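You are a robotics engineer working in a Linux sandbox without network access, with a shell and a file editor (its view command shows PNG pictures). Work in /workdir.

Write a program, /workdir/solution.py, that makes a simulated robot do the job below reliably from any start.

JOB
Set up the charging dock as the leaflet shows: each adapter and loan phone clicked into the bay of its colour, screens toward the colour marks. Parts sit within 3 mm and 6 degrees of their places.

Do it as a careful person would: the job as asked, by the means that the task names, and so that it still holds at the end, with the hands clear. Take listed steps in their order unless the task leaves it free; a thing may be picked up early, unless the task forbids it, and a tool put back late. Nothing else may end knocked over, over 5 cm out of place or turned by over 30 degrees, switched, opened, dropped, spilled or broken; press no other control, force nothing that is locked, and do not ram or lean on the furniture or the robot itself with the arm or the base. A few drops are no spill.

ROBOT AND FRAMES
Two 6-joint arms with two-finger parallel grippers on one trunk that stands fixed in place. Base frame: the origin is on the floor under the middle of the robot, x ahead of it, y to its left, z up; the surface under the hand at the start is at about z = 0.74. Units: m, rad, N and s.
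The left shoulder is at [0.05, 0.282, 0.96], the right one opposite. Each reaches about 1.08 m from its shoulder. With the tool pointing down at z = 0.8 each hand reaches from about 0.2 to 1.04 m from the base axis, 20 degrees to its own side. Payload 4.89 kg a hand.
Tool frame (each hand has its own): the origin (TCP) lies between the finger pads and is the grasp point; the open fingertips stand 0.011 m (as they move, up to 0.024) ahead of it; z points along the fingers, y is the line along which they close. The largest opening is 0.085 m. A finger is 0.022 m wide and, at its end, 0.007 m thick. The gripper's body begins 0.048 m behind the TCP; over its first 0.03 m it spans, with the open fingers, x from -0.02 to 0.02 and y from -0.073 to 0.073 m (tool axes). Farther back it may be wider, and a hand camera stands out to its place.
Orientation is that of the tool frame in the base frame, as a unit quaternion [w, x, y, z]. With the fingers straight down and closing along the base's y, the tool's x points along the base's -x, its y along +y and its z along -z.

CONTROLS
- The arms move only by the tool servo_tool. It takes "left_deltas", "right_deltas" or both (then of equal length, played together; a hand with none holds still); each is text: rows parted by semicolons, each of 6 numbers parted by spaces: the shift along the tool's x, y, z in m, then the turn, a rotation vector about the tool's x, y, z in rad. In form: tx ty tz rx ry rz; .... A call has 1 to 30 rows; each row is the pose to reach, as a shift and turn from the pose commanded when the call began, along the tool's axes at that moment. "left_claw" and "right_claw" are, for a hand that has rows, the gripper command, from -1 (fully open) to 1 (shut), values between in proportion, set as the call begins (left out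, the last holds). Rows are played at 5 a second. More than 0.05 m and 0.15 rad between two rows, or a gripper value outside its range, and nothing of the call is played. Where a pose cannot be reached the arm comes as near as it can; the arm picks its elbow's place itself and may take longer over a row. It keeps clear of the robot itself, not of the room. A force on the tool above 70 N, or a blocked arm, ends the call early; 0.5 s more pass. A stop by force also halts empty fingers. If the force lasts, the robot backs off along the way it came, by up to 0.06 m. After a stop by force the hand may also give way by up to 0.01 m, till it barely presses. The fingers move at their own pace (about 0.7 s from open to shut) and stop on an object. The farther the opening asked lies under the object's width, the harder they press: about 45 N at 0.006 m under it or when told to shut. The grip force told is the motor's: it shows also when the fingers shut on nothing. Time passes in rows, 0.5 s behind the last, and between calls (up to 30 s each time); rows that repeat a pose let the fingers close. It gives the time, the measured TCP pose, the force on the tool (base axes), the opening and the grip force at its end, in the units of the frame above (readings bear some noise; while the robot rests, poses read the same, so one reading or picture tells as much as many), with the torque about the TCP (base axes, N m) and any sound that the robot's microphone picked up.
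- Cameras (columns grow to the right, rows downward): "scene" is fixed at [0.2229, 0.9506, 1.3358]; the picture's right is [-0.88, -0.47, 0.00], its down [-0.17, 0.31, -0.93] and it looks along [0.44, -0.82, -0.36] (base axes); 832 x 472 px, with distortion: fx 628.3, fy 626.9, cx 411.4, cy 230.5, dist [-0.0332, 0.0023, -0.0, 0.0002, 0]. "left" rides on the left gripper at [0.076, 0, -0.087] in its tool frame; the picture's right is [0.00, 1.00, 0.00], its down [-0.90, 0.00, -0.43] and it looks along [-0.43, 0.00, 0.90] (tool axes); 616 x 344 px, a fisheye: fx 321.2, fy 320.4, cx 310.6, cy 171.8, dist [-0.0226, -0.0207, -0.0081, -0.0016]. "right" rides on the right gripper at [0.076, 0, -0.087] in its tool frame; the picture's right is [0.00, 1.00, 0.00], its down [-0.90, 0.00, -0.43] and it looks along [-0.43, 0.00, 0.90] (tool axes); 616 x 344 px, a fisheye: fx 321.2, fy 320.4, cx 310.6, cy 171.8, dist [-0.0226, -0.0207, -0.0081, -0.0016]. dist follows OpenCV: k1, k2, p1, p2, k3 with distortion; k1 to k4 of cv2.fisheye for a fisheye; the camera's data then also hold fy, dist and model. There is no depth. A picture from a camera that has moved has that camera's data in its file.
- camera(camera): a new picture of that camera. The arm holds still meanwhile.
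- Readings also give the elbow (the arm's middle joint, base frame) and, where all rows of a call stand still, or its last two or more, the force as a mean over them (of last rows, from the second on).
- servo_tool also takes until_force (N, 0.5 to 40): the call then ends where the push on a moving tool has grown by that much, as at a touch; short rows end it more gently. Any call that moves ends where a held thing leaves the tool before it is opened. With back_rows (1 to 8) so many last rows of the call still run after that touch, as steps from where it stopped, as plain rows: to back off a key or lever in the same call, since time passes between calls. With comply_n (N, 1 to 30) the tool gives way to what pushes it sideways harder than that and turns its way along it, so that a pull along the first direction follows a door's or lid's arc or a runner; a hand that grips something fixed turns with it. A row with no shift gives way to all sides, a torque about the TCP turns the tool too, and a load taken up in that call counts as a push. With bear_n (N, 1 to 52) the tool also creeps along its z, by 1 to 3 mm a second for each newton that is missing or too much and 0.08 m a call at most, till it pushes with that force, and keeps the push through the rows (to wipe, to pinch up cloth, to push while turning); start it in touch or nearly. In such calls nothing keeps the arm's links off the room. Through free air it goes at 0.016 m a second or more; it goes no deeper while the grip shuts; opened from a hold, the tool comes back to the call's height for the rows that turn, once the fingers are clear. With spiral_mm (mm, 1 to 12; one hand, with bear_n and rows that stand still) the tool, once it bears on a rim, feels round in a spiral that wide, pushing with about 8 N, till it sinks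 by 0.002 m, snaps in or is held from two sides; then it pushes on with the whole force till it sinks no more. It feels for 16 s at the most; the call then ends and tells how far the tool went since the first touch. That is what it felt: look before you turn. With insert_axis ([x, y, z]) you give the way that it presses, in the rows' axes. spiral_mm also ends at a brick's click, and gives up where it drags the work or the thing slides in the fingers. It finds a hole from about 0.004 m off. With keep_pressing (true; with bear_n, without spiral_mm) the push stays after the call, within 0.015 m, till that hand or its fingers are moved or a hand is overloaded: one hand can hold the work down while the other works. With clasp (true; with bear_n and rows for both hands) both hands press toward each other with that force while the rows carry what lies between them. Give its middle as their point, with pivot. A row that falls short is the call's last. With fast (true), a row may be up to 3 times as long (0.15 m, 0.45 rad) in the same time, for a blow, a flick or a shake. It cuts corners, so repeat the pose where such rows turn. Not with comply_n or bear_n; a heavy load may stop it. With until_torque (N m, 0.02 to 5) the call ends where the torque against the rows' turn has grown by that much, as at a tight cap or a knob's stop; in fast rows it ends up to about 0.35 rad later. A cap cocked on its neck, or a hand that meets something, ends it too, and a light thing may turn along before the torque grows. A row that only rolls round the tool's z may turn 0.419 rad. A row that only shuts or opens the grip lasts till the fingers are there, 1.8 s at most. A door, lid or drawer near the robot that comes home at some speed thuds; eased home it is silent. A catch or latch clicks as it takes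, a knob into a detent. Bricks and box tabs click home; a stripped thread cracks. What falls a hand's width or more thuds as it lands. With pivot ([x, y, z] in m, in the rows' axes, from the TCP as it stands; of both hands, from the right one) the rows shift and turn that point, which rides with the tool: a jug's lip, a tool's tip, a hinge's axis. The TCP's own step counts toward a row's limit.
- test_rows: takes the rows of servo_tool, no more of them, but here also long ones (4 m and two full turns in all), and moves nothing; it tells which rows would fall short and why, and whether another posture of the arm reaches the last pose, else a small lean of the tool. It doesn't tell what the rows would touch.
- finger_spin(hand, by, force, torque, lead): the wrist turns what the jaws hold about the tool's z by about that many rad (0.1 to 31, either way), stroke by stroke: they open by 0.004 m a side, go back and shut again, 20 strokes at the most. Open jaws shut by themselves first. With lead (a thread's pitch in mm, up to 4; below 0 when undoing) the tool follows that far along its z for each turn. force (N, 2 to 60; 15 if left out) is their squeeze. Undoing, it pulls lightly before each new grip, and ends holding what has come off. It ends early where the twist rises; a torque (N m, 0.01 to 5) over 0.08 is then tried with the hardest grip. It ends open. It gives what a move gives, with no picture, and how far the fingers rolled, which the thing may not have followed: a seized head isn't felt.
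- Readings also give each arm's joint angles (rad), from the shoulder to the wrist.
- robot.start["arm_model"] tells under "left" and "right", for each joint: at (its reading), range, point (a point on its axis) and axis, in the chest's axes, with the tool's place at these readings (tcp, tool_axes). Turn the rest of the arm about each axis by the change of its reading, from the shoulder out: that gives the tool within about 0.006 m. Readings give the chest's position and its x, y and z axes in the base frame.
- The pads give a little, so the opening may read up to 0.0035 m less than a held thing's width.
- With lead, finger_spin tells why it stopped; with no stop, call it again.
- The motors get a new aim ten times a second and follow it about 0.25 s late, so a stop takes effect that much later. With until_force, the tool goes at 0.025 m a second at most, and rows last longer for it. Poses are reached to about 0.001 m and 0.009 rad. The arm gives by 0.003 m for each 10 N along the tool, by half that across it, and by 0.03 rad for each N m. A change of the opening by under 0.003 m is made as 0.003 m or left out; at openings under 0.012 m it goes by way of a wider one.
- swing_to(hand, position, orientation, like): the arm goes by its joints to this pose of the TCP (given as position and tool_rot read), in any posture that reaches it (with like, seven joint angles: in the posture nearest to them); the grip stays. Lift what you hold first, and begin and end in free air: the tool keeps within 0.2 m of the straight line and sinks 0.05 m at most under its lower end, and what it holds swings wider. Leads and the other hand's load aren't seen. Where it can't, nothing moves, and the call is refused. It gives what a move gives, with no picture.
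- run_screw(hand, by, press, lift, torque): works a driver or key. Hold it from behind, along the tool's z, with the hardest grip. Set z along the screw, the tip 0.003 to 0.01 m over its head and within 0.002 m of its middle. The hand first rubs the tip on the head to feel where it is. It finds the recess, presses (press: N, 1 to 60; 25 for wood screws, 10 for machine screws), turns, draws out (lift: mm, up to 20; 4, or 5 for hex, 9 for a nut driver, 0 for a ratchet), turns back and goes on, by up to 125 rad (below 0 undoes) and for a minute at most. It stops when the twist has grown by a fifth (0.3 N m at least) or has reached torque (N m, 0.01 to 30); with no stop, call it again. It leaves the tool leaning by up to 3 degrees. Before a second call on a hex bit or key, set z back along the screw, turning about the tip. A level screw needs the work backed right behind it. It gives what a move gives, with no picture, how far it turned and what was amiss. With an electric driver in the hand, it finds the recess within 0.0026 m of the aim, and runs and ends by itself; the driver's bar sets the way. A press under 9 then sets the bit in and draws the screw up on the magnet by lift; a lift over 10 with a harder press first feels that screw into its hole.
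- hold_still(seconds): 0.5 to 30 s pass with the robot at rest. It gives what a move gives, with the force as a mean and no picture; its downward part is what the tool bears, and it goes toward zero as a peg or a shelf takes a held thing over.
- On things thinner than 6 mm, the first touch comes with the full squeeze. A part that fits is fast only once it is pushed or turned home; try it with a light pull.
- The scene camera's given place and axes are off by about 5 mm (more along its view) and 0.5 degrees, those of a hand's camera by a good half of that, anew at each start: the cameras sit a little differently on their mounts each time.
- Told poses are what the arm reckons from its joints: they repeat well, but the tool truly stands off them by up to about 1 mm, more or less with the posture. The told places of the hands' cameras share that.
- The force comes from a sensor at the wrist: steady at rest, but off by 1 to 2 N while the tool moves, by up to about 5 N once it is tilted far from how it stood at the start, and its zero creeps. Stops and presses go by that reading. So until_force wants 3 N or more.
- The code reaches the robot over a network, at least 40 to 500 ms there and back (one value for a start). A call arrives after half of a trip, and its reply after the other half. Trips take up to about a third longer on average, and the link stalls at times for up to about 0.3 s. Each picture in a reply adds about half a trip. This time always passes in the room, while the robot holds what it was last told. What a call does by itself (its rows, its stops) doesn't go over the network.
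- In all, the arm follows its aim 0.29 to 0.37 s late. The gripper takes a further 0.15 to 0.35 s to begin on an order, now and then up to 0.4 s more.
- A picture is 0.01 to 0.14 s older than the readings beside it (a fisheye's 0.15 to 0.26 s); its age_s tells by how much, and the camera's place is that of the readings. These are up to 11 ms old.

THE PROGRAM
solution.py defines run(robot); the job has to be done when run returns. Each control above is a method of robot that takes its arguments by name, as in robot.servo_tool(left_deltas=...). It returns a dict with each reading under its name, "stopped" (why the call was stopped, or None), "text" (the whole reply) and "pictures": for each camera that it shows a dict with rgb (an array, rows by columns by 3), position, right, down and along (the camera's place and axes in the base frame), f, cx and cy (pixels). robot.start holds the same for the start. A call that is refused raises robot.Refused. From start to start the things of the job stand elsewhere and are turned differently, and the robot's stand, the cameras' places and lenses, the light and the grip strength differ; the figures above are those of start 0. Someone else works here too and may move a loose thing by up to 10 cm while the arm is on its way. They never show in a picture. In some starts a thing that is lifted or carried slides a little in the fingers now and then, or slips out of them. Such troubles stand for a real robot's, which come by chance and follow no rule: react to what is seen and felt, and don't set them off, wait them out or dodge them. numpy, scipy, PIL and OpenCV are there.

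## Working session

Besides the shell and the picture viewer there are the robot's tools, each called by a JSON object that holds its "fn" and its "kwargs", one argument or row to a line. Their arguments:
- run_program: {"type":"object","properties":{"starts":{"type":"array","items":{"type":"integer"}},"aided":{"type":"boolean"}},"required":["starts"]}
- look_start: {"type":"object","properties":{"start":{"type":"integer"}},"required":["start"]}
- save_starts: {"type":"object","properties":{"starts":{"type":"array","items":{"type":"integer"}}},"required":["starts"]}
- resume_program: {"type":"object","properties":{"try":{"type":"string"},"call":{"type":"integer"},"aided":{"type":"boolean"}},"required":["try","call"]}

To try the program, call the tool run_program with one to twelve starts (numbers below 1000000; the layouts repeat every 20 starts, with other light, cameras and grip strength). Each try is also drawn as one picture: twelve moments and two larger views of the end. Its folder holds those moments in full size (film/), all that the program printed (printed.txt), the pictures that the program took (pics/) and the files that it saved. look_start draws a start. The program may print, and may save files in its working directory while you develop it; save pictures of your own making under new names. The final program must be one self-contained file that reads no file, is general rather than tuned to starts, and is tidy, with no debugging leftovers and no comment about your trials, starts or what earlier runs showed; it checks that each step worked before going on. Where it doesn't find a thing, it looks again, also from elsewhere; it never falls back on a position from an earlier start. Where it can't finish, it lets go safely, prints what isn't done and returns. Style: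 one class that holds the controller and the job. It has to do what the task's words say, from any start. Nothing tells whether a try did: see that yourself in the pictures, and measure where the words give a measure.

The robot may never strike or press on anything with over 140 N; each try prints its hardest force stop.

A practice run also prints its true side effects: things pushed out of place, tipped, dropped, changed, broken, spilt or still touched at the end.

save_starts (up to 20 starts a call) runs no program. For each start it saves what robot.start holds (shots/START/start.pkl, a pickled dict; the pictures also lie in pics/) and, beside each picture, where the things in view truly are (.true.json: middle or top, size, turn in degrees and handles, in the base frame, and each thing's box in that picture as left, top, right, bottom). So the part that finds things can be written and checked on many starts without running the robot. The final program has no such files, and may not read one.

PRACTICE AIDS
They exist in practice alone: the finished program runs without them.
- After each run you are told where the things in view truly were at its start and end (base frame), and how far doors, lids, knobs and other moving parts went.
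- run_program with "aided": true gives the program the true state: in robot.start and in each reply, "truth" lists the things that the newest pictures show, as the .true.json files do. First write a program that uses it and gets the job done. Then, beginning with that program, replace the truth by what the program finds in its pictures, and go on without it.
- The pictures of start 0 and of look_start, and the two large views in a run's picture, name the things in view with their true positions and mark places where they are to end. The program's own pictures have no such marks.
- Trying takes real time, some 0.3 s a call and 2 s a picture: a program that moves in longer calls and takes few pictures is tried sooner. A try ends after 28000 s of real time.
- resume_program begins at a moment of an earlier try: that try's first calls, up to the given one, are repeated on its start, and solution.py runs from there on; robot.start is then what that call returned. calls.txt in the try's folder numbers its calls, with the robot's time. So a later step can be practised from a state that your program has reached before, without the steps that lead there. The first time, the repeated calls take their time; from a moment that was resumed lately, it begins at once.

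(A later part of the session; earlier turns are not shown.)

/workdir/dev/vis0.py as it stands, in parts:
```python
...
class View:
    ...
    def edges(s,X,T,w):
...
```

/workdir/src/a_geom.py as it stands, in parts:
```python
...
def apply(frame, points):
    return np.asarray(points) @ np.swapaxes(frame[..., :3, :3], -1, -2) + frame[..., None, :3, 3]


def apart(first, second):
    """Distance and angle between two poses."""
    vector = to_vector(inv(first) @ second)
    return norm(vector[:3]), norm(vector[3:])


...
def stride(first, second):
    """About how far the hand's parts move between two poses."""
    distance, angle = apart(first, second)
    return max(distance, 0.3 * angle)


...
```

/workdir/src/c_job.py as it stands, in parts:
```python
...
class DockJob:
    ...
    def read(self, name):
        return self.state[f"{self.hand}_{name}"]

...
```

```bash
cd /workdir && cat src/c_job.py; cat dev/hook.py; cat dev/build.sh
```

```text
# ---------------------------------------------------------------- the job

class DockJob:
    """Drives the arms and does the job. A step that doesn't work raises RuntimeError."""

    def __init__(self, robot):
        self.robot = robot
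        self.state = dict(robot.start)
        self.mounts = {hand: np.eye(4) for hand in SIDES}
        self.dock, self.bays = None, {}
        self.holders, self.leaflets, self.parts = [], [], []
        self.hand = "left"
        self.held = self.grasp = None

    # ------------------------------------------------------------ the working hand

    def read(self, name):
        return self.state[f"{self.hand}_{name}"]

    @property
    def tool(self):
        turn = Rotation.from_quat(np.roll(self.read("tool_rot"), -1))
        return from_vector(np.r_[self.read("position"), turn.as_rotvec()])

    def servo(self, rows, claw=None, **options):
        """Play rows, and tell whether they ran to their end."""
        options[f"{self.hand}_deltas"] = "; ".join(" ".join(f"{value:.5f}" for value in row) for row in rows)
        if claw is not None:
            options[f"{self.hand}_claw"] = float(claw)
        self.state.update(self.robot.servo_tool(**options))
        if self.held:
            self.held.frame = self.tool @ inv(self.grasp)
            if self.read("finger_gap") < 0.002:
                part, self.held = self.held, None
                raise RuntimeError(f"the {name_of(part)} slipped out")
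        return not self.state["stopped"]

    def follow(self, poses, **options):
        return all(self.servo([to_vector(inv(self.tool) @ frame) for frame in poses[first:first + 30]], **options)
                   for first in range(0, len(poses), 30))

    def move(self, goal, step=0.01, **options):
        return self.follow([*line(self.tool, goal, step), goal], **options)

    def open_to(self, gap):
        if abs(self.read("finger_gap") - gap) > 0.003:
            self.servo(np.zeros((1, 6)), claw=1 - 2 * gap / WIDEST)

    def look(self):
        picture = self.robot.camera(camera=self.hand)["pictures"][self.hand]
        return make_view(picture, self.hand, self.tool, self.read("finger_gap"), self.mounts[self.hand])

    # ------------------------------------------------------------ free ways

    def obstacles(self, without=None):
        if self.dock is None:
            return [box(pose(z=BENCH_Z), (300, 1200), (-1000, 1000), (0, 200))]
        boxes = room_boxes(self.dock) + dock_boxes(self.dock)
        for frame in self.holders:
            boxes += holder_boxes(frame)
        for frame in self.leaflets:
            boxes += leaflet_boxes(frame)
        for part in self.parts:
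            if part is not without:
                boxes += part_boxes(part.kind, part.frame)
        return boxes

    def route(self, goal):
        """Legs of tool poses that lead clear of everything to the goal, or None."""
        ends = np.array([posture(self.hand, self.tool), posture(self.hand, goal)])
        if np.isnan(ends).any():
            return None
        spheres, boxes = hand_spheres(self.read("finger_gap")), self.obstacles(self.held)
        if self.held:
            spheres = np.vstack([spheres, part_spheres(self.held.kind, inv(self.grasp))])
        room = clearance(self.hand, ends, spheres, boxes)
        if room[1] < 0.004:
            return None
        for rises in sorted(product((0, 0.06, 0.12, 0.2, 0.32, 0.5), repeat=2), key=sum):
            raised = ends - np.outer(rises, np.eye(6)[1])
            stops = [ends[0], *raised[np.nonzero(rises)], ends[1]]
            path = np.vstack([sweep(self.hand, a, b, 0.01) for a, b in zip(stops, stops[1:])])
            ramp = 0.001 * (np.arange(len(path)) - 2)
            wanted = np.minimum(np.minimum(room[0] + ramp, room[1] + ramp[::-1]), 0.018)
            if (clearance(self.hand, path, spheres, boxes) > wanted).all():
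                step = 0.025 if self.held else 0.038
                return [arm_shape(self.hand, sweep(self.hand, a, b, step))[0] for a, b in zip(stops, stops[1:])]
        return None

    def travel(self, *goals):
        """Go to the first of the goals that has a free way."""
        legs = next(filter(None, map(self.route, goals)), None)
        if not legs:
            raise RuntimeError(f"no free way for the {self.hand} hand")
        for leg in legs:
            if not self.follow([*leg, leg[-1]]) or stride(self.tool, leg[-1]) > 0.015:
                raise RuntimeError(f"the {self.hand} hand was held up on its way")

    def park(self):
        home = pose(0.42, 0.38 * SIDES[self.hand], 1.06) @ DOWN
        if stride(self.tool, home) > 0.02:
            self.travel(home)

    def use(self, hand):
        if hand != self.hand:
            self.park()
            self.hand = hand

    # ------------------------------------------------------------ finding things

    def find_dock(self):
        for hand, (ahead, distance), aside in product(("right", "left"), ((0.8, 0.53), (0.76, 0.47)), (0, 0.1, -0.1)):
            self.use(hand)
            self.travel(eye_pose((ahead, aside, BENCH_Z), distance, pitch=40))
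            if found := find_dock(self.look()):
                self.dock, self.bays = found
                return
        raise RuntimeError("the dock is not to be seen")

    def calibrate(self):
        """See the marks from several sides, to learn how the camera sits on the hand."""
        target = (self.dock @ pose(y=0.06 * SIDES[self.hand]))[:3, 3]
        views = []
        for yaw, pitch, distance in ((0, 15, 0.30), (-70, 25, 0.29), (0, 40, 0.30), (70, 25, 0.29), (0, 22, 0.19)):
            self.travel(*[eye_pose(target + (-back, 0, 0), distance + away, yaw, pitch)
                          for away in (0, 0.05, 0.1) for back in (0, 0.04, 0.08)])
            views.append(self.look())
        self.mounts[self.hand], self.dock, miss = fit_mount(views, self.dock, mark_edges(self.bays))
        if miss > 0.6:
            raise RuntimeError(f"the {self.hand} camera's views of the marks don't agree")

    def scan(self, shift=0.0):
        """Pictures of the working hand's half of the bench."""
        views = []
        for x, y, pitch in ((-0.09, 0.10, 8), (0.12, 0.12, 22), (0.12, 0.31, 22), (-0.09, 0.31, 8)):
            x, y, _ = self.dock[:3, 3] + (x - abs(shift), (y + shift) * SIDES[self.hand], 0)
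            self.travel(*[eye_pose((x - back, y, BENCH_Z), 0.42, pitch=pitch + lean)
                          for back in (0, 0.05, 0.1, 0.2) for lean in (0, 7, 14)])
            self.open_to(WIDEST)
            views.append(self.look())
        return views

    def take_stock(self, views):
        self.leaflets = find_leaflet(views, self.dock) or self.leaflets
        self.holders = find_holders(views, self.dock)
        self.parts = [part for part in self.parts if part.bay]
        self.parts += [part for holder in self.holders for part in find_racked(views, holder)]
        for colour in self.empty_bays("adapter"):
            if part := find_adapter(views, colour, self.dock, self.obstacles()):
                self.parts.append(part)

    def survey(self, shift=0.0, first=False):
        views = []
        for hand in sorted(SIDES, key=lambda hand: hand != self.hand):
            self.use(hand)
            if first:
                self.calibrate()
            views += self.scan(shift)
        self.take_stock(views)

    def see_part(self, part, reach):
        """Look at a part that stands near where it was seen last."""
        tries = offsets(span(reach, 0.0007), span(reach, 0.0007), yaw=span(reach * 20, 2 * DEG))
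        frame, quality = match([self.look()], part, [part.frame], tries, self.obstacles(part), STANDING)
        if quality < GOOD_FIT:
            raise RuntimeError(f"the {name_of(part)} is not where it was")
        part.frame = frame

    def see_held(self, view, anew=False):
        """Find how the part lies in the fingers: as before, unless it has plainly slid."""
        part, boxes = self.held, self.obstacles(self.held)
        pads = pose(*(self.grasp @ pose(z=0.012))[:3, 3])
        edges = part_edges(part.kind, part.colour) - np.r_[pads[:3, 3], np.zeros(6)]
        tries = part.frame @ pads @ offsets(z=np.arange(-16, 3, 0.5) * MM, pitch=span(10, 1) * DEG)
        scores = edge_scores([view], tries, edges, boxes + part_boxes(part.kind, tries[len(tries) // 2] @ inv(pads)))
        (kept, quality), (slid, better) = (
            fit_edges([view], start, edges, boxes + part_boxes(part.kind, start @ inv(pads)), slack)
            for start, slack in ((part.frame @ pads, GRIPPED), (tries[scores.argmax()], SLID)))
        print("   held", _v(inv(part.frame @ pads) @ kept), _v(inv(part.frame @ pads) @ slid))
        if anew or better > quality + 0.12 and stride(kept, slid) > 0.0012 or better > quality - 0.05 and apart(kept, slid)[0] > 0.0015:
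            kept = slid
        part.frame = kept @ inv(pads)
        self.grasp = inv(part.frame) @ self.tool
        return quality, better

    def see_dock(self, view):
        """The dock's pose as this one picture has it."""
        frame, quality = fit_edges([view], self.dock, mark_edges(self.bays), self.obstacles(), (2, 2, 0.5, 0.1, 0.1, 0.3),
                                   reaches=(5, 3, 1.5))
        return frame if quality > GOOD_FIT else self.dock

    # ------------------------------------------------------------ planning

    def empty_bays(self, kind):
        return [bay for bay in COLOURS if not any(part.kind == kind and part.bay == bay for part in self.parts)]

    def seat(self, kind, bay):
        """A part's place in the dock's frame."""
        x, z = KINDS[kind].seat
        return pose(x, self.bays[bay], z)

    def holds(self, part, place, seating):
        """The ways to take hold of a part at this place, cheapest first."""
        boxes, found = self.obstacles(part), []
        for hand, frame, (grasp, width, cost) in product(SIDES, twins(part.kind, place), grasps(part.kind, seating)):
            effort, gap = min((access(hand, frame @ grasp, LIFT, width + spare, boxes) + extra, width + spare)
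                              for spare, extra in ((0.012, 0), (0.006, 0.7)))
            if np.isfinite(effort):
                found.append(SimpleNamespace(hand=hand, frame=frame, grasp=grasp, width=width, gap=gap,
                                             cost=cost + effort))
        return sorted(found, key=lambda hold: hold.cost)

    def best_hold(self, part, holds, goal):
        """The cheapest hold with which the part can also be put at the goal, or None."""
        boxes, best, least = self.obstacles(part), None, np.inf
        for hold in holds:
            if hold.cost < least:
                cost = hold.cost + access(hold.hand, goal @ hold.grasp, LIFT, hold.width + RELEASE, boxes)
                if cost < least:
                    best, least = hold, cost
        return best

    def stopovers(self, part):
        """Free places on the bench where an adapter can be stood to be taken anew."""
        boxes = self.obstacles(part)
        spots = [self.dock @ pose(x, y, -DOCK_HEIGHT, yaw * DEG) for yaw in (0, 45, -45)
                 for x in (-0.07, -0.11) for y in sorted(span(0.3, 0.03), key=abs)]
        return [spot for spot in spots if box_distance(boxes, spot[:3, 3] + (0, 0, 0.045)) > 0.04]

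    def plan(self, part, bay):
        """A hold and, where no hold leads straight to the bay, a stopover."""
        seat = self.dock @ self.seat(part.kind, bay)
        if hold := self.best_hold(part, self.holds(part, part.frame, True), seat):
            return hold, None
        holds = self.holds(part, part.frame, False)
        for spot in self.stopovers(part) if part.kind == "adapter" else ():
            for goal in twins(part.kind, spot):
                if (hold := self.best_hold(part, holds, goal)) and \
                        self.best_hold(part, self.holds(part, spot, True), seat):
                    return hold, goal
        raise RuntimeError(f"no hand can bring the {name_of(part)} to its bay")

    # ------------------------------------------------------------ handling

    def pick(self, part, hold):
        self.use(hold.hand)
        part.frame = hold.frame
        self.open_to(hold.gap)
        self.travel(shifted(part.frame @ hold.grasp, z=LIFT))
        self.see_part(part, 0.006)
        self.move(shifted(part.frame @ hold.grasp, z=0.03))
        if not self.move(part.frame @ hold.grasp, 0.004, until_force=5):
            raise RuntimeError(f"the fingers met something over the {name_of(part)}")
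        self.see_part(part, 0.002)
        if stride(self.tool, part.frame @ hold.grasp) > 0.0015:
            self.move(part.frame @ hold.grasp)
        self.servo(np.zeros((1, 6)), claw=1)
        if abs(self.read("finger_gap") - hold.width) > 0.003:
            raise RuntimeError(f"the fingers missed the {name_of(part)}")
        self.held, self.grasp = part, squared(inv(part.frame) @ self.tool, hold.grasp)
        self.move(shifted(self.tool, z=LIFT))
        self.see_held(self.look())

    def release(self, rise=LIFT):
        self.held = None
        self.open_to(min(self.read("finger_gap") + RELEASE, WIDEST))
        self.move(shifted(self.tool, z=rise), 0.015)

    def set_down(self, goal):
        self.travel(shifted(goal @ self.grasp, z=LIFT))
        self.see_held(self.look())
        if self.move(shifted(goal @ self.grasp, z=0.004), 0.004, until_force=5):
            self.move(shifted(goal @ self.grasp, z=-0.004), 0.001, until_force=3)
        self.release()

    def insert(self, bay):
        part, kind = self.held, KINDS[self.held.kind]
        place = self.seat(part.kind, bay)
        if part.kind == "back rest":
            self.travel(*[self.dock @ pose(-0.07, place[1, 3] * k, 0.02) @ self.grasp for k in (0.8, 0.4, 0)])
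            self.see_held(self.look(), SLID)
        self.travel(self.dock @ place @ pose(*kind.hover) @ self.grasp)
        for nudge in (0, -0.0012, 0.0012):
            for height in (0.006, 0.002):
                view = self.look()
                self.see_held(view)
                seat = self.see_dock(view) @ place
                if not self.move(seat @ pose(nudge, z=kind.entry + height) @ self.grasp, 0.004, until_force=6):
                    raise RuntimeError(f"the {name_of(part)} met something over its bay")
            self.move(seat @ pose(nudge, z=-0.008) @ self.grasp, 0.0015, until_force=12)
            print("   depth", (inv(seat) @ part.frame)[:3, 3] * 1000)
            if (inv(seat) @ part.frame)[2, 3] < kind.entry - 0.0025:
                break
            self.move(shifted(self.tool, z=0.012), 0.004)
        else:
            raise RuntimeError(f"the {name_of(part)} did not find its way in")
        clicked = part.kind != "adapter" and self.press()
        self.release()
        self.see_part(part, 0.003)
        if kind.clicks and not clicked:
            clicked = self.push_home(part)
        print("   depth", (inv(seat) @ part.frame)[:3, 3] * 1000, clicked)
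        part.bay = bay

    def press(self, force=28):
        """Press straight down, and tell whether a click was heard."""
        self.servo(np.zeros((10, 6)), bear_n=force, insert_axis=[float(value) for value in -self.tool[2, :3]])
        return any(line.startswith("heard") and ("snap" in line or "click" in line)
                   for line in self.state["text"].splitlines())

    def push_home(self, part):
        """Press on a part's top with the fingertips, one on each side of its middle."""
        tilt = np.arccos(np.clip(-self.tool[2, 2], -1, 1))
        corner = 0.011 if tilt > 5 * DEG else 0
        touch = pose(z=KINDS[part.kind].size[2], pitch=-tilt) @ DOWN @ pose(-corner, 0, -tip_length(0.015))
        self.open_to(0.015)
        self.move(shifted(part.frame @ touch, z=0.012))
        self.move(shifted(part.frame @ touch, z=-0.005), 0.003, until_force=6)
        clicked = self.press() or self.press(38)
        part.frame = self.tool @ inv(touch)
        self.move(shifted(self.tool, z=LIFT), 0.015)
        return clicked

    def install(self, part):
        bay = part.colour or max(self.empty_bays(part.kind), key=self.bays.get)
        hold, stopover = self.plan(part, bay)
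        self.pick(part, hold)
        if stopover is None:
            self.insert(bay)
        else:
            self.set_down(stopover)

    def work(self):
        self.find_dock()
        self.leaflets = [self.dock @ pose(0.085, y, -DOCK_HEIGHT) for y in (-0.02, 0.14)]
        self.survey(first=True)
        for kind in KINDS:
            setbacks = 0
            while self.empty_bays(kind):
                loose = [part for part in self.parts if part.kind == kind and not part.bay]
                if not loose:
                    break
                try:
                    self.install(min(loose, key=lambda part: part.frame[0, 3]))
                except RuntimeError as trouble:
                    print(f"Setback: {trouble}.")
                    setbacks += 1
                    if setbacks > 3 or self.held:
                        raise
                    self.release()
                    self.survey()
        self.park()

    def run(self):
        try:
            self.work()
        except (RuntimeError, self.robot.Refused) as trouble:
            print(f"Stopped: {trouble}.")


def run(robot):
    DockJob(robot).run()


# ================= development hooks (never part of the final file)
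import pickle, time, traceback
np.set_printoptions(precision=2, suppress=True, linewidth=200)
LOG = []
def _v(T): return to_vector(T) * np.repeat([1000, 1 / DEG], 3)
def _wrap(cls, name, after):
    f = getattr(cls, name)
    def g(self, *a, **k):
        try:
            r = f(self, *a, **k)
        except RuntimeError:
            after(self, 'EXC', *a, **k); raise
        after(self, r, *a, **k); return r
    setattr(cls, name, g)
class _Rob:
    def __init__(s, r): s.r = r; s.start = r.start; s.Refused = r.Refused; s.n = 0; s.job = None
    def camera(s, camera):
        rep = s.r.camera(camera=camera); s.n += 1; j = s.job
        p = dict(rep['pictures'][camera]); p.pop('rgb')
        tag = [f.name for f in traceback.extract_stack() if f.name not in ('g', '<lambda>')][-4:-2]
        LOG.append(dict(n=s.n, tag=tag, hand=camera, pic=p, tool=j.tool, gap=j.read('finger_gap'), mount=j.mounts[camera], dock=j.dock, bays=j.bays,
                        holders=list(j.holders), leaflets=list(j.leaflets), parts=[dict(vars(q)) for q in j.parts],
                        held=[i for i, q in enumerate(j.parts) if q is j.held], grasp=j.grasp, truth=rep.get('truth')))
        print(f'#{s.n} pic {camera} {tag}')
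        return rep
    def servo_tool(s, **k):
        rep = s.r.servo_tool(**k); s.n += 1; h = s.job.hand
        extra = [l[:150] for l in rep['text'].split('\n') if not l.startswith(('left_', 'right_', 'chest', 'clock', 'left joints', 'right joints', 'stopped in'))]
        tag = [f.name for f in traceback.extract_stack() if f.name not in ('g', 'servo', 'follow', '<genexpr>', 'move', 'servo_tool')][-1]
        print(f"#{s.n} {rep['clock']} {tag} {h[0]}", {a: b for a, b in k.items() if 'deltas' not in a and 'axis' not in a} or '', rep[h + '_position'], rep[h + '_force'], rep[h + '_finger_gap'], (rep['stopped'] or '')[:75], extra or '', s.true(rep))
        return rep
    def true(s, rep):
        j = s.job
        if not (j.held and rep.get('truth')): return ''
        j.state.update(rep)
        c = [x for x in rep['truth'] if x['name'].endswith(j.held.kind)]
        if not c: return ''
        t = min(c, key=lambda x: norm(x['centre'] - j.tool[:3, 3]))
        mid = [-.0025 * (j.held.kind == 'back rest'), 0, {'a': .012, 'b': .038, 'p': .062}[j.held.kind[0]]]
        return f"TRUE {(apply(j.grasp @ inv(j.tool), [t['centre']])[0] - mid) * 1000} {t['tilt']}"
    def __getattr__(s, n):
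        s.n += 1; return getattr(s.r, n)
_fit = fit_edges
def fit_edges(views, frame, *a, **k):
    r = _fit(views, frame, *a, **k); _fit.last = r[1]; return r
def _pre(name, pre, post):
    f = getattr(DockJob, name)
    def g(self, *a, **k):
        c = pre(self, *a, **k); t = time.process_time()
        r = f(self, *a, **k); post(self, c, r, *a, **k); return r
    setattr(DockJob, name, g)
_pre('see_part', lambda s, p, *a, **k: p.frame, lambda s, c, r, p, *a, **k: print('   see_part', name_of(p), p.frame[:3, 3] * 1000, _v(inv(c) @ p.frame), '%.2f' % _fit.last))
_pre('see_held', lambda s, *a, **k: s.held.frame, lambda s, c, r, *a, **k: print('   see_held', name_of(s.held), _v(inv(c) @ s.held.frame), np.array(r)))
_pre('see_dock', lambda s, *a: 0, lambda s, c, r, *a: print('   see_dock', _v(inv(s.dock) @ r), '%.2f' % _fit.last))
_pre('calibrate', lambda s: 0, lambda s, c, r: print('   mount', _v(s.mounts[s.hand]), _v(s.dock)))
_pre('take_stock', lambda s, v: 0, lambda s, c, r, v: print('   stock', len(s.holders), len(s.leaflets), [(name_of(p), _v(p.frame).round().tolist()) for p in s.parts if not p.bay]))
_pre('plan', lambda s, *a: time.process_time(), lambda s, c, r, p, b: print('== PLAN', name_of(p), b, r[0].hand, 'w', r[0].width, r[0].gap, 'cost %.2f' % r[0].cost, _v(r[0].grasp @ DOWN), 'VIA' if r[1] is not None else '', '%.1fs' % (time.process_time() - c)))
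def run(robot):
    t0 = time.time(); r = _Rob(robot); j = DockJob(r); r.job = j
    try:
        j.run()
    except Exception:
        print(traceback.format_exc())
    pickle.dump(LOG, open('log.pkl', 'wb'))
    print(' ' * 2500 + '\n' + 'END', j.state['clock'], 'wall %.0f cpu %.0f' % (time.time() - t0, time.process_time()), {k: j.empty_bays(k) for k in KINDS})
#!/bin/bash
cd /workdir
python - "$@" <<'P'
import sys
s='\n\n\n'.join(open(f'src/{n}.py').read().strip('\n') for n in('a_geom','b_vis','c_job'))+'\n'
open('dev/final.py','w').write(s)
open('solution.py','w').write(s if 'final' in sys.argv else s+open('dev/hook.py').read())
P
python -m py_compile solution.py && wc -l dev/final.py
```

```bash
cd /workdir && python - <<'P'
s=open('src/c_job.py').read()
s=s.replace("""        if anew or better > quality + 0.12 and stride(kept, slid) > 0.0012 or better > quality - 0.05 and apart(kept, slid)[0] > 0.0015:
""","""        shift = norm(apply(slid, edges[:, :3]) - apply(kept, edges[:, :3]), axis=1).mean()
        if anew or shift > 0.0015 and better > quality + 0.05:
""")
open('src/c_job.py','w').write(s)
P
dev/build.sh; nproc; free -g; cat dev/lg.py
```

```text
1006 dev/final.py
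2
               total        used        free      shared  buff/cache   available
Mem:               3           0           3           0           0           3
Swap:              0           0           0
import sys,time,pickle,glob,os; sys.path.insert(0,'dev')
from final import *
np.set_printoptions(precision=2,suppress=True,linewidth=190)
def vec(T): return to_vector(T)*np.repeat([1000,1/DEG],3)
def load(run):
    L=pickle.load(open(f'runs/{run}/log.pkl','rb'))
    F=sorted([f for f in glob.glob(f'runs/{run}/pics/*.png') if '/000_' not in f],key=lambda f:int(os.path.basename(f).split('_')[0]))
    assert len(F)==len(L),(len(F),len(L))
    for e,f in zip(L,F): e['file']=f
    return L
def view(e,mount=None):
    p=dict(e['pic']); p['rgb']=cv2.imread(e['file'])[...,::-1]
    return make_view(p,e['hand'],e['tool'],e['gap'],e['mount'] if mount is None else mount)
def job(e):
    j=DockJob(SimpleNamespace(start={})); j.dock,j.bays,j.holders,j.leaflets=e['dock'],e['bays'],e['holders'],e['leaflets']
    j.parts=[SimpleNamespace(**p) for p in e['parts']]; j.hand=h=e['hand']; j.mounts[h]=e['mount']
    j.held=j.parts[e['held'][0]] if e['held'] else None; j.grasp=e['grasp']
    j.state={h+'_position':e['tool'][:3,3],h+'_tool_rot':np.roll(Rotation.from_matrix(e['tool'][:3,:3]).as_quat(),1),h+'_finger_gap':e['gap']}
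    return j
def crop(v,frame,edges,boxes,txt='',S=480,gain=1.3,zoom=1.25,gamma=1):
    P3=apply(frame,edges[:,:3]); P=project(v,P3); ok=in_sight(v,P3,boxes)
    c=(P.min(0)+P.max(0))/2; ext=max((P.max(0)-P.min(0)).max()*zoom,40); s=S/ext
    A=np.array([[-s,0,S/2+s*c[0]],[0,-s,S/2+s*c[1]]])
    im=cv2.warpAffine(np.clip((v.image[...,::-1]/255*gain)**gamma*255,0,255).astype(np.uint8),A,(S,S),flags=cv2.INTER_CUBIC)
    for p in P[ok]: cv2.circle(im,tuple(np.rint(A@np.r_[p,1]).astype(int)),1,(255,0,255),-1)
    cv2.putText(im,txt,(5,15),0,.5,(0,255,255),1)
    return im
def sheet(ims,cols,f='dev/a.png'):
    ims=list(ims)
    while len(ims)%cols: ims.append(ims[0]*0)
    cv2.imwrite(f,np.vstack([np.hstack(ims[i:i+cols]) for i in range(0,len(ims),cols)]))
```

View /workdir/start0/pics/000_scene.png

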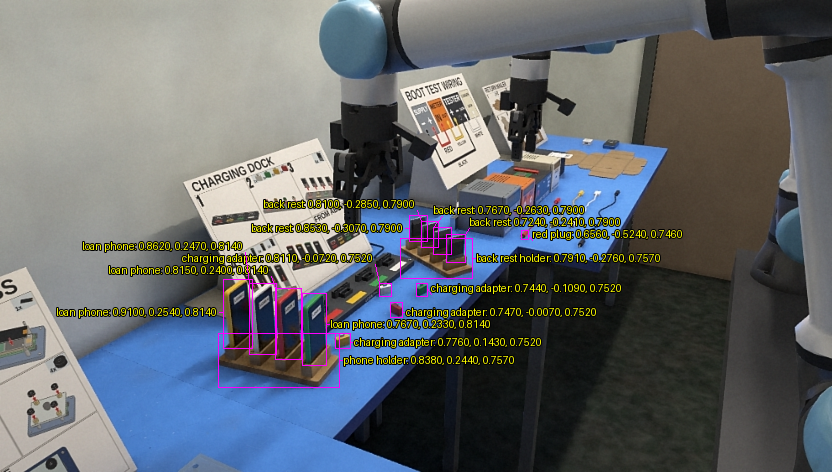

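{"fn": "run_program", "kwargs": {
  "starts": [0,2],
  "aided": true
}}

```text
start 0: the program ran to its end; ended at 539 s after 348 calls; force stops 0; side effects: ld phone white is still touched; picture: runs/012_start0/film.png
truly, at the start (base frame, m): back rest middle [0.724, -0.241, 0.79], turned -117.0 degrees; back rest middle [0.767, -0.263, 0.79], turned -117.0 degrees; back rest middle [0.81, -0.285, 0.79], turned -117.0 degrees; back rest middle [0.853, -0.307, 0.79], turned -117.0 degrees; charging adapter middle [0.747, -0.007, 0.752], turned 159.0 degrees; loan phone middle [0.815, 0.24, 0.814], turned -82.0 degrees; charging adapter middle [0.776, 0.143, 0.752], turned -119.0 degrees; loan phone middle [0.91, 0.254, 0.814], turned -82.0 degrees; charging adapter middle [0.744, -0.109, 0.752], turned -102.0 degrees; loan phone middle [0.767, 0.233, 0.814], turned -82.0 degrees; charging adapter middle [0.811, -0.072, 0.752], turned 57.0 degrees; loan phone middle [0.862, 0.247, 0.814], turned -82.0 degrees; back rest holder middle [0.791, -0.276, 0.757], turned -117.0 degrees; phone holder middle [0.838, 0.244, 0.757], turned -82.0 degrees; rubber buffer middle [0.61, 0.446, 0.745], turned -90.0 degrees; red plug middle [0.656, -0.524, 0.746], turned 0.0 degrees
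truly, at the end (base frame, m): back rest middle [0.875, 0.082, 0.792], turned -90.0 degrees; back rest middle [0.874, -0.006, 0.792], turned -90.0 degrees; back rest middle [0.875, -0.094, 0.792], turned -90.0 degrees; back rest middle [0.875, -0.182, 0.792], turned -90.0 degrees; charging adapter middle [0.865, 0.082, 0.766], turned -90.0 degrees; loan phone middle [0.865, 0.082, 0.834], turned -90.0 degrees; charging adapter middle [0.838, 0.067, 0.766], turned -105.0 degrees; loan phone middle [0.909, 0.254, 0.814], turned -82.0 degrees; charging adapter middle [0.865, -0.094, 0.766], turned -90.0 degrees; loan phone middle [0.865, -0.094, 0.834], turned -90.0 degrees; charging adapter middle [0.865, -0.182, 0.766], turned 90.0 degrees; loan phone middle [0.865, -0.184, 0.852], turned -88.0 degrees; back rest holder middle [0.791, -0.275, 0.757], turned -117.0 degrees; leaflet middle [1.043, -0.04, 0.873], turned -90.0 degrees; black plug middle [0.511, -0.536, 0.746], turned 0.0 degrees; power supply middle [0.765, -0.555, 0.795], turned -90.0 degrees
                                                                                                                                                                                                                                                                                                                                                                                                                                                                                                                                                                                                                                                                                                                                                                                                                                                                                                                                                                                                                                                                                                                                                                                                                                                                                                                                                                            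                                                                                                                                                                                                                                                                                                                                                                                                                                                                                                                                                                                                                                                                                                                                                                                                                                                                                                                                                                                                                                                                                                                      
END 539.0 wall 449 cpu 16 {'adapter': ['yellow'], 'back rest': [], 'phone': ['yellow', 'white']}

start 2: the program ran to its end; ended at 571 s after 361 calls; force stops 0; side effects: none; picture: runs/012_start2/film.png
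truly, at the start (base frame, m): back rest middle [0.609, -0.264, 0.79], turned -83.0 degrees; back rest middle [0.657, -0.258, 0.79], turned -83.0 degrees; back rest middle [0.705, -0.252, 0.79], turned -83.0 degrees; back rest middle [0.752, -0.246, 0.79], turned -83.0 degrees; charging adapter middle [0.597, -0.014, 0.752], turned -152.0 degrees; loan phone middle [0.648, 0.322, 0.814], turned -102.0 degrees; charging adapter middle [0.892, 0.337, 0.752], turned 68.0 degrees; loan phone middle [0.742, 0.302, 0.814], turned -102.0 degrees; charging adapter middle [0.672, 0.026, 0.752], turned 132.0 degrees; loan phone middle [0.601, 0.331, 0.814], turned -102.0 degrees; charging adapter middle [0.647, 0.068, 0.752], turned 152.0 degrees; loan phone middle [0.695, 0.312, 0.814], turned -102.0 degrees; phone holder middle [0.671, 0.317, 0.757], turned -102.0 degrees; back rest holder middle [0.684, -0.254, 0.757], turned -83.0 degrees; red plug middle [0.556, -0.424, 0.746], turned 0.0 degrees; power supply middle [0.665, -0.455, 0.795], turned -90.0 degrees
truly, at the end (base frame, m): back rest middle [0.657, -0.088, 0.745], turned -85.0 degrees; back rest middle [0.775, 0.182, 0.792], turned -90.0 degrees; back rest middle [0.775, 0.094, 0.792], turned -90.0 degrees; back rest middle [0.775, 0.006, 0.792], turned -90.0 degrees; charging adapter middle [0.765, 0.182, 0.766], turned -89.0 degrees; loan phone middle [0.765, 0.182, 0.834], turned -90.0 degrees; charging adapter middle [0.765, 0.094, 0.766], turned 91.0 degrees; loan phone middle [0.765, 0.094, 0.834], turned -90.0 degrees; charging adapter middle [0.765, 0.006, 0.766], turned 90.0 degrees; loan phone middle [0.765, 0.006, 0.834], turned -91.0 degrees; charging adapter middle [0.765, -0.082, 0.766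], turned -89.0 degrees; loan phone middle [0.765, -0.082, 0.834], turned -89.0 degrees; black plug middle [0.411, -0.436, 0.746], turned 0.0 degrees; red plug middle [0.556, -0.424, 0.746], turned 0.0 degrees; yellow plug middle [0.511, -0.534, 0.746], turned 0.0 degrees; rubber buffer middle [0.51, 0.546, 0.745], turned -90.0 degrees
                                                                                                                                                                                                                                                                                                                                                                                                                                                                                                                                                                                                                                                                                                                                                                                                                                                                                                                                                                                                                                                                                                                                                                                                                                                                                                                                                                                                                                                                                                                                                                                                                                                                                                                                                                                                                                                                                                                                                                                                                                                                                                                                              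                                                                                                                                                                                                                                                                                                                                                                      
END 570.5 wall 478 cpu 19 {'adapter': [], 'back rest': ['white'], 'phone': []}
```

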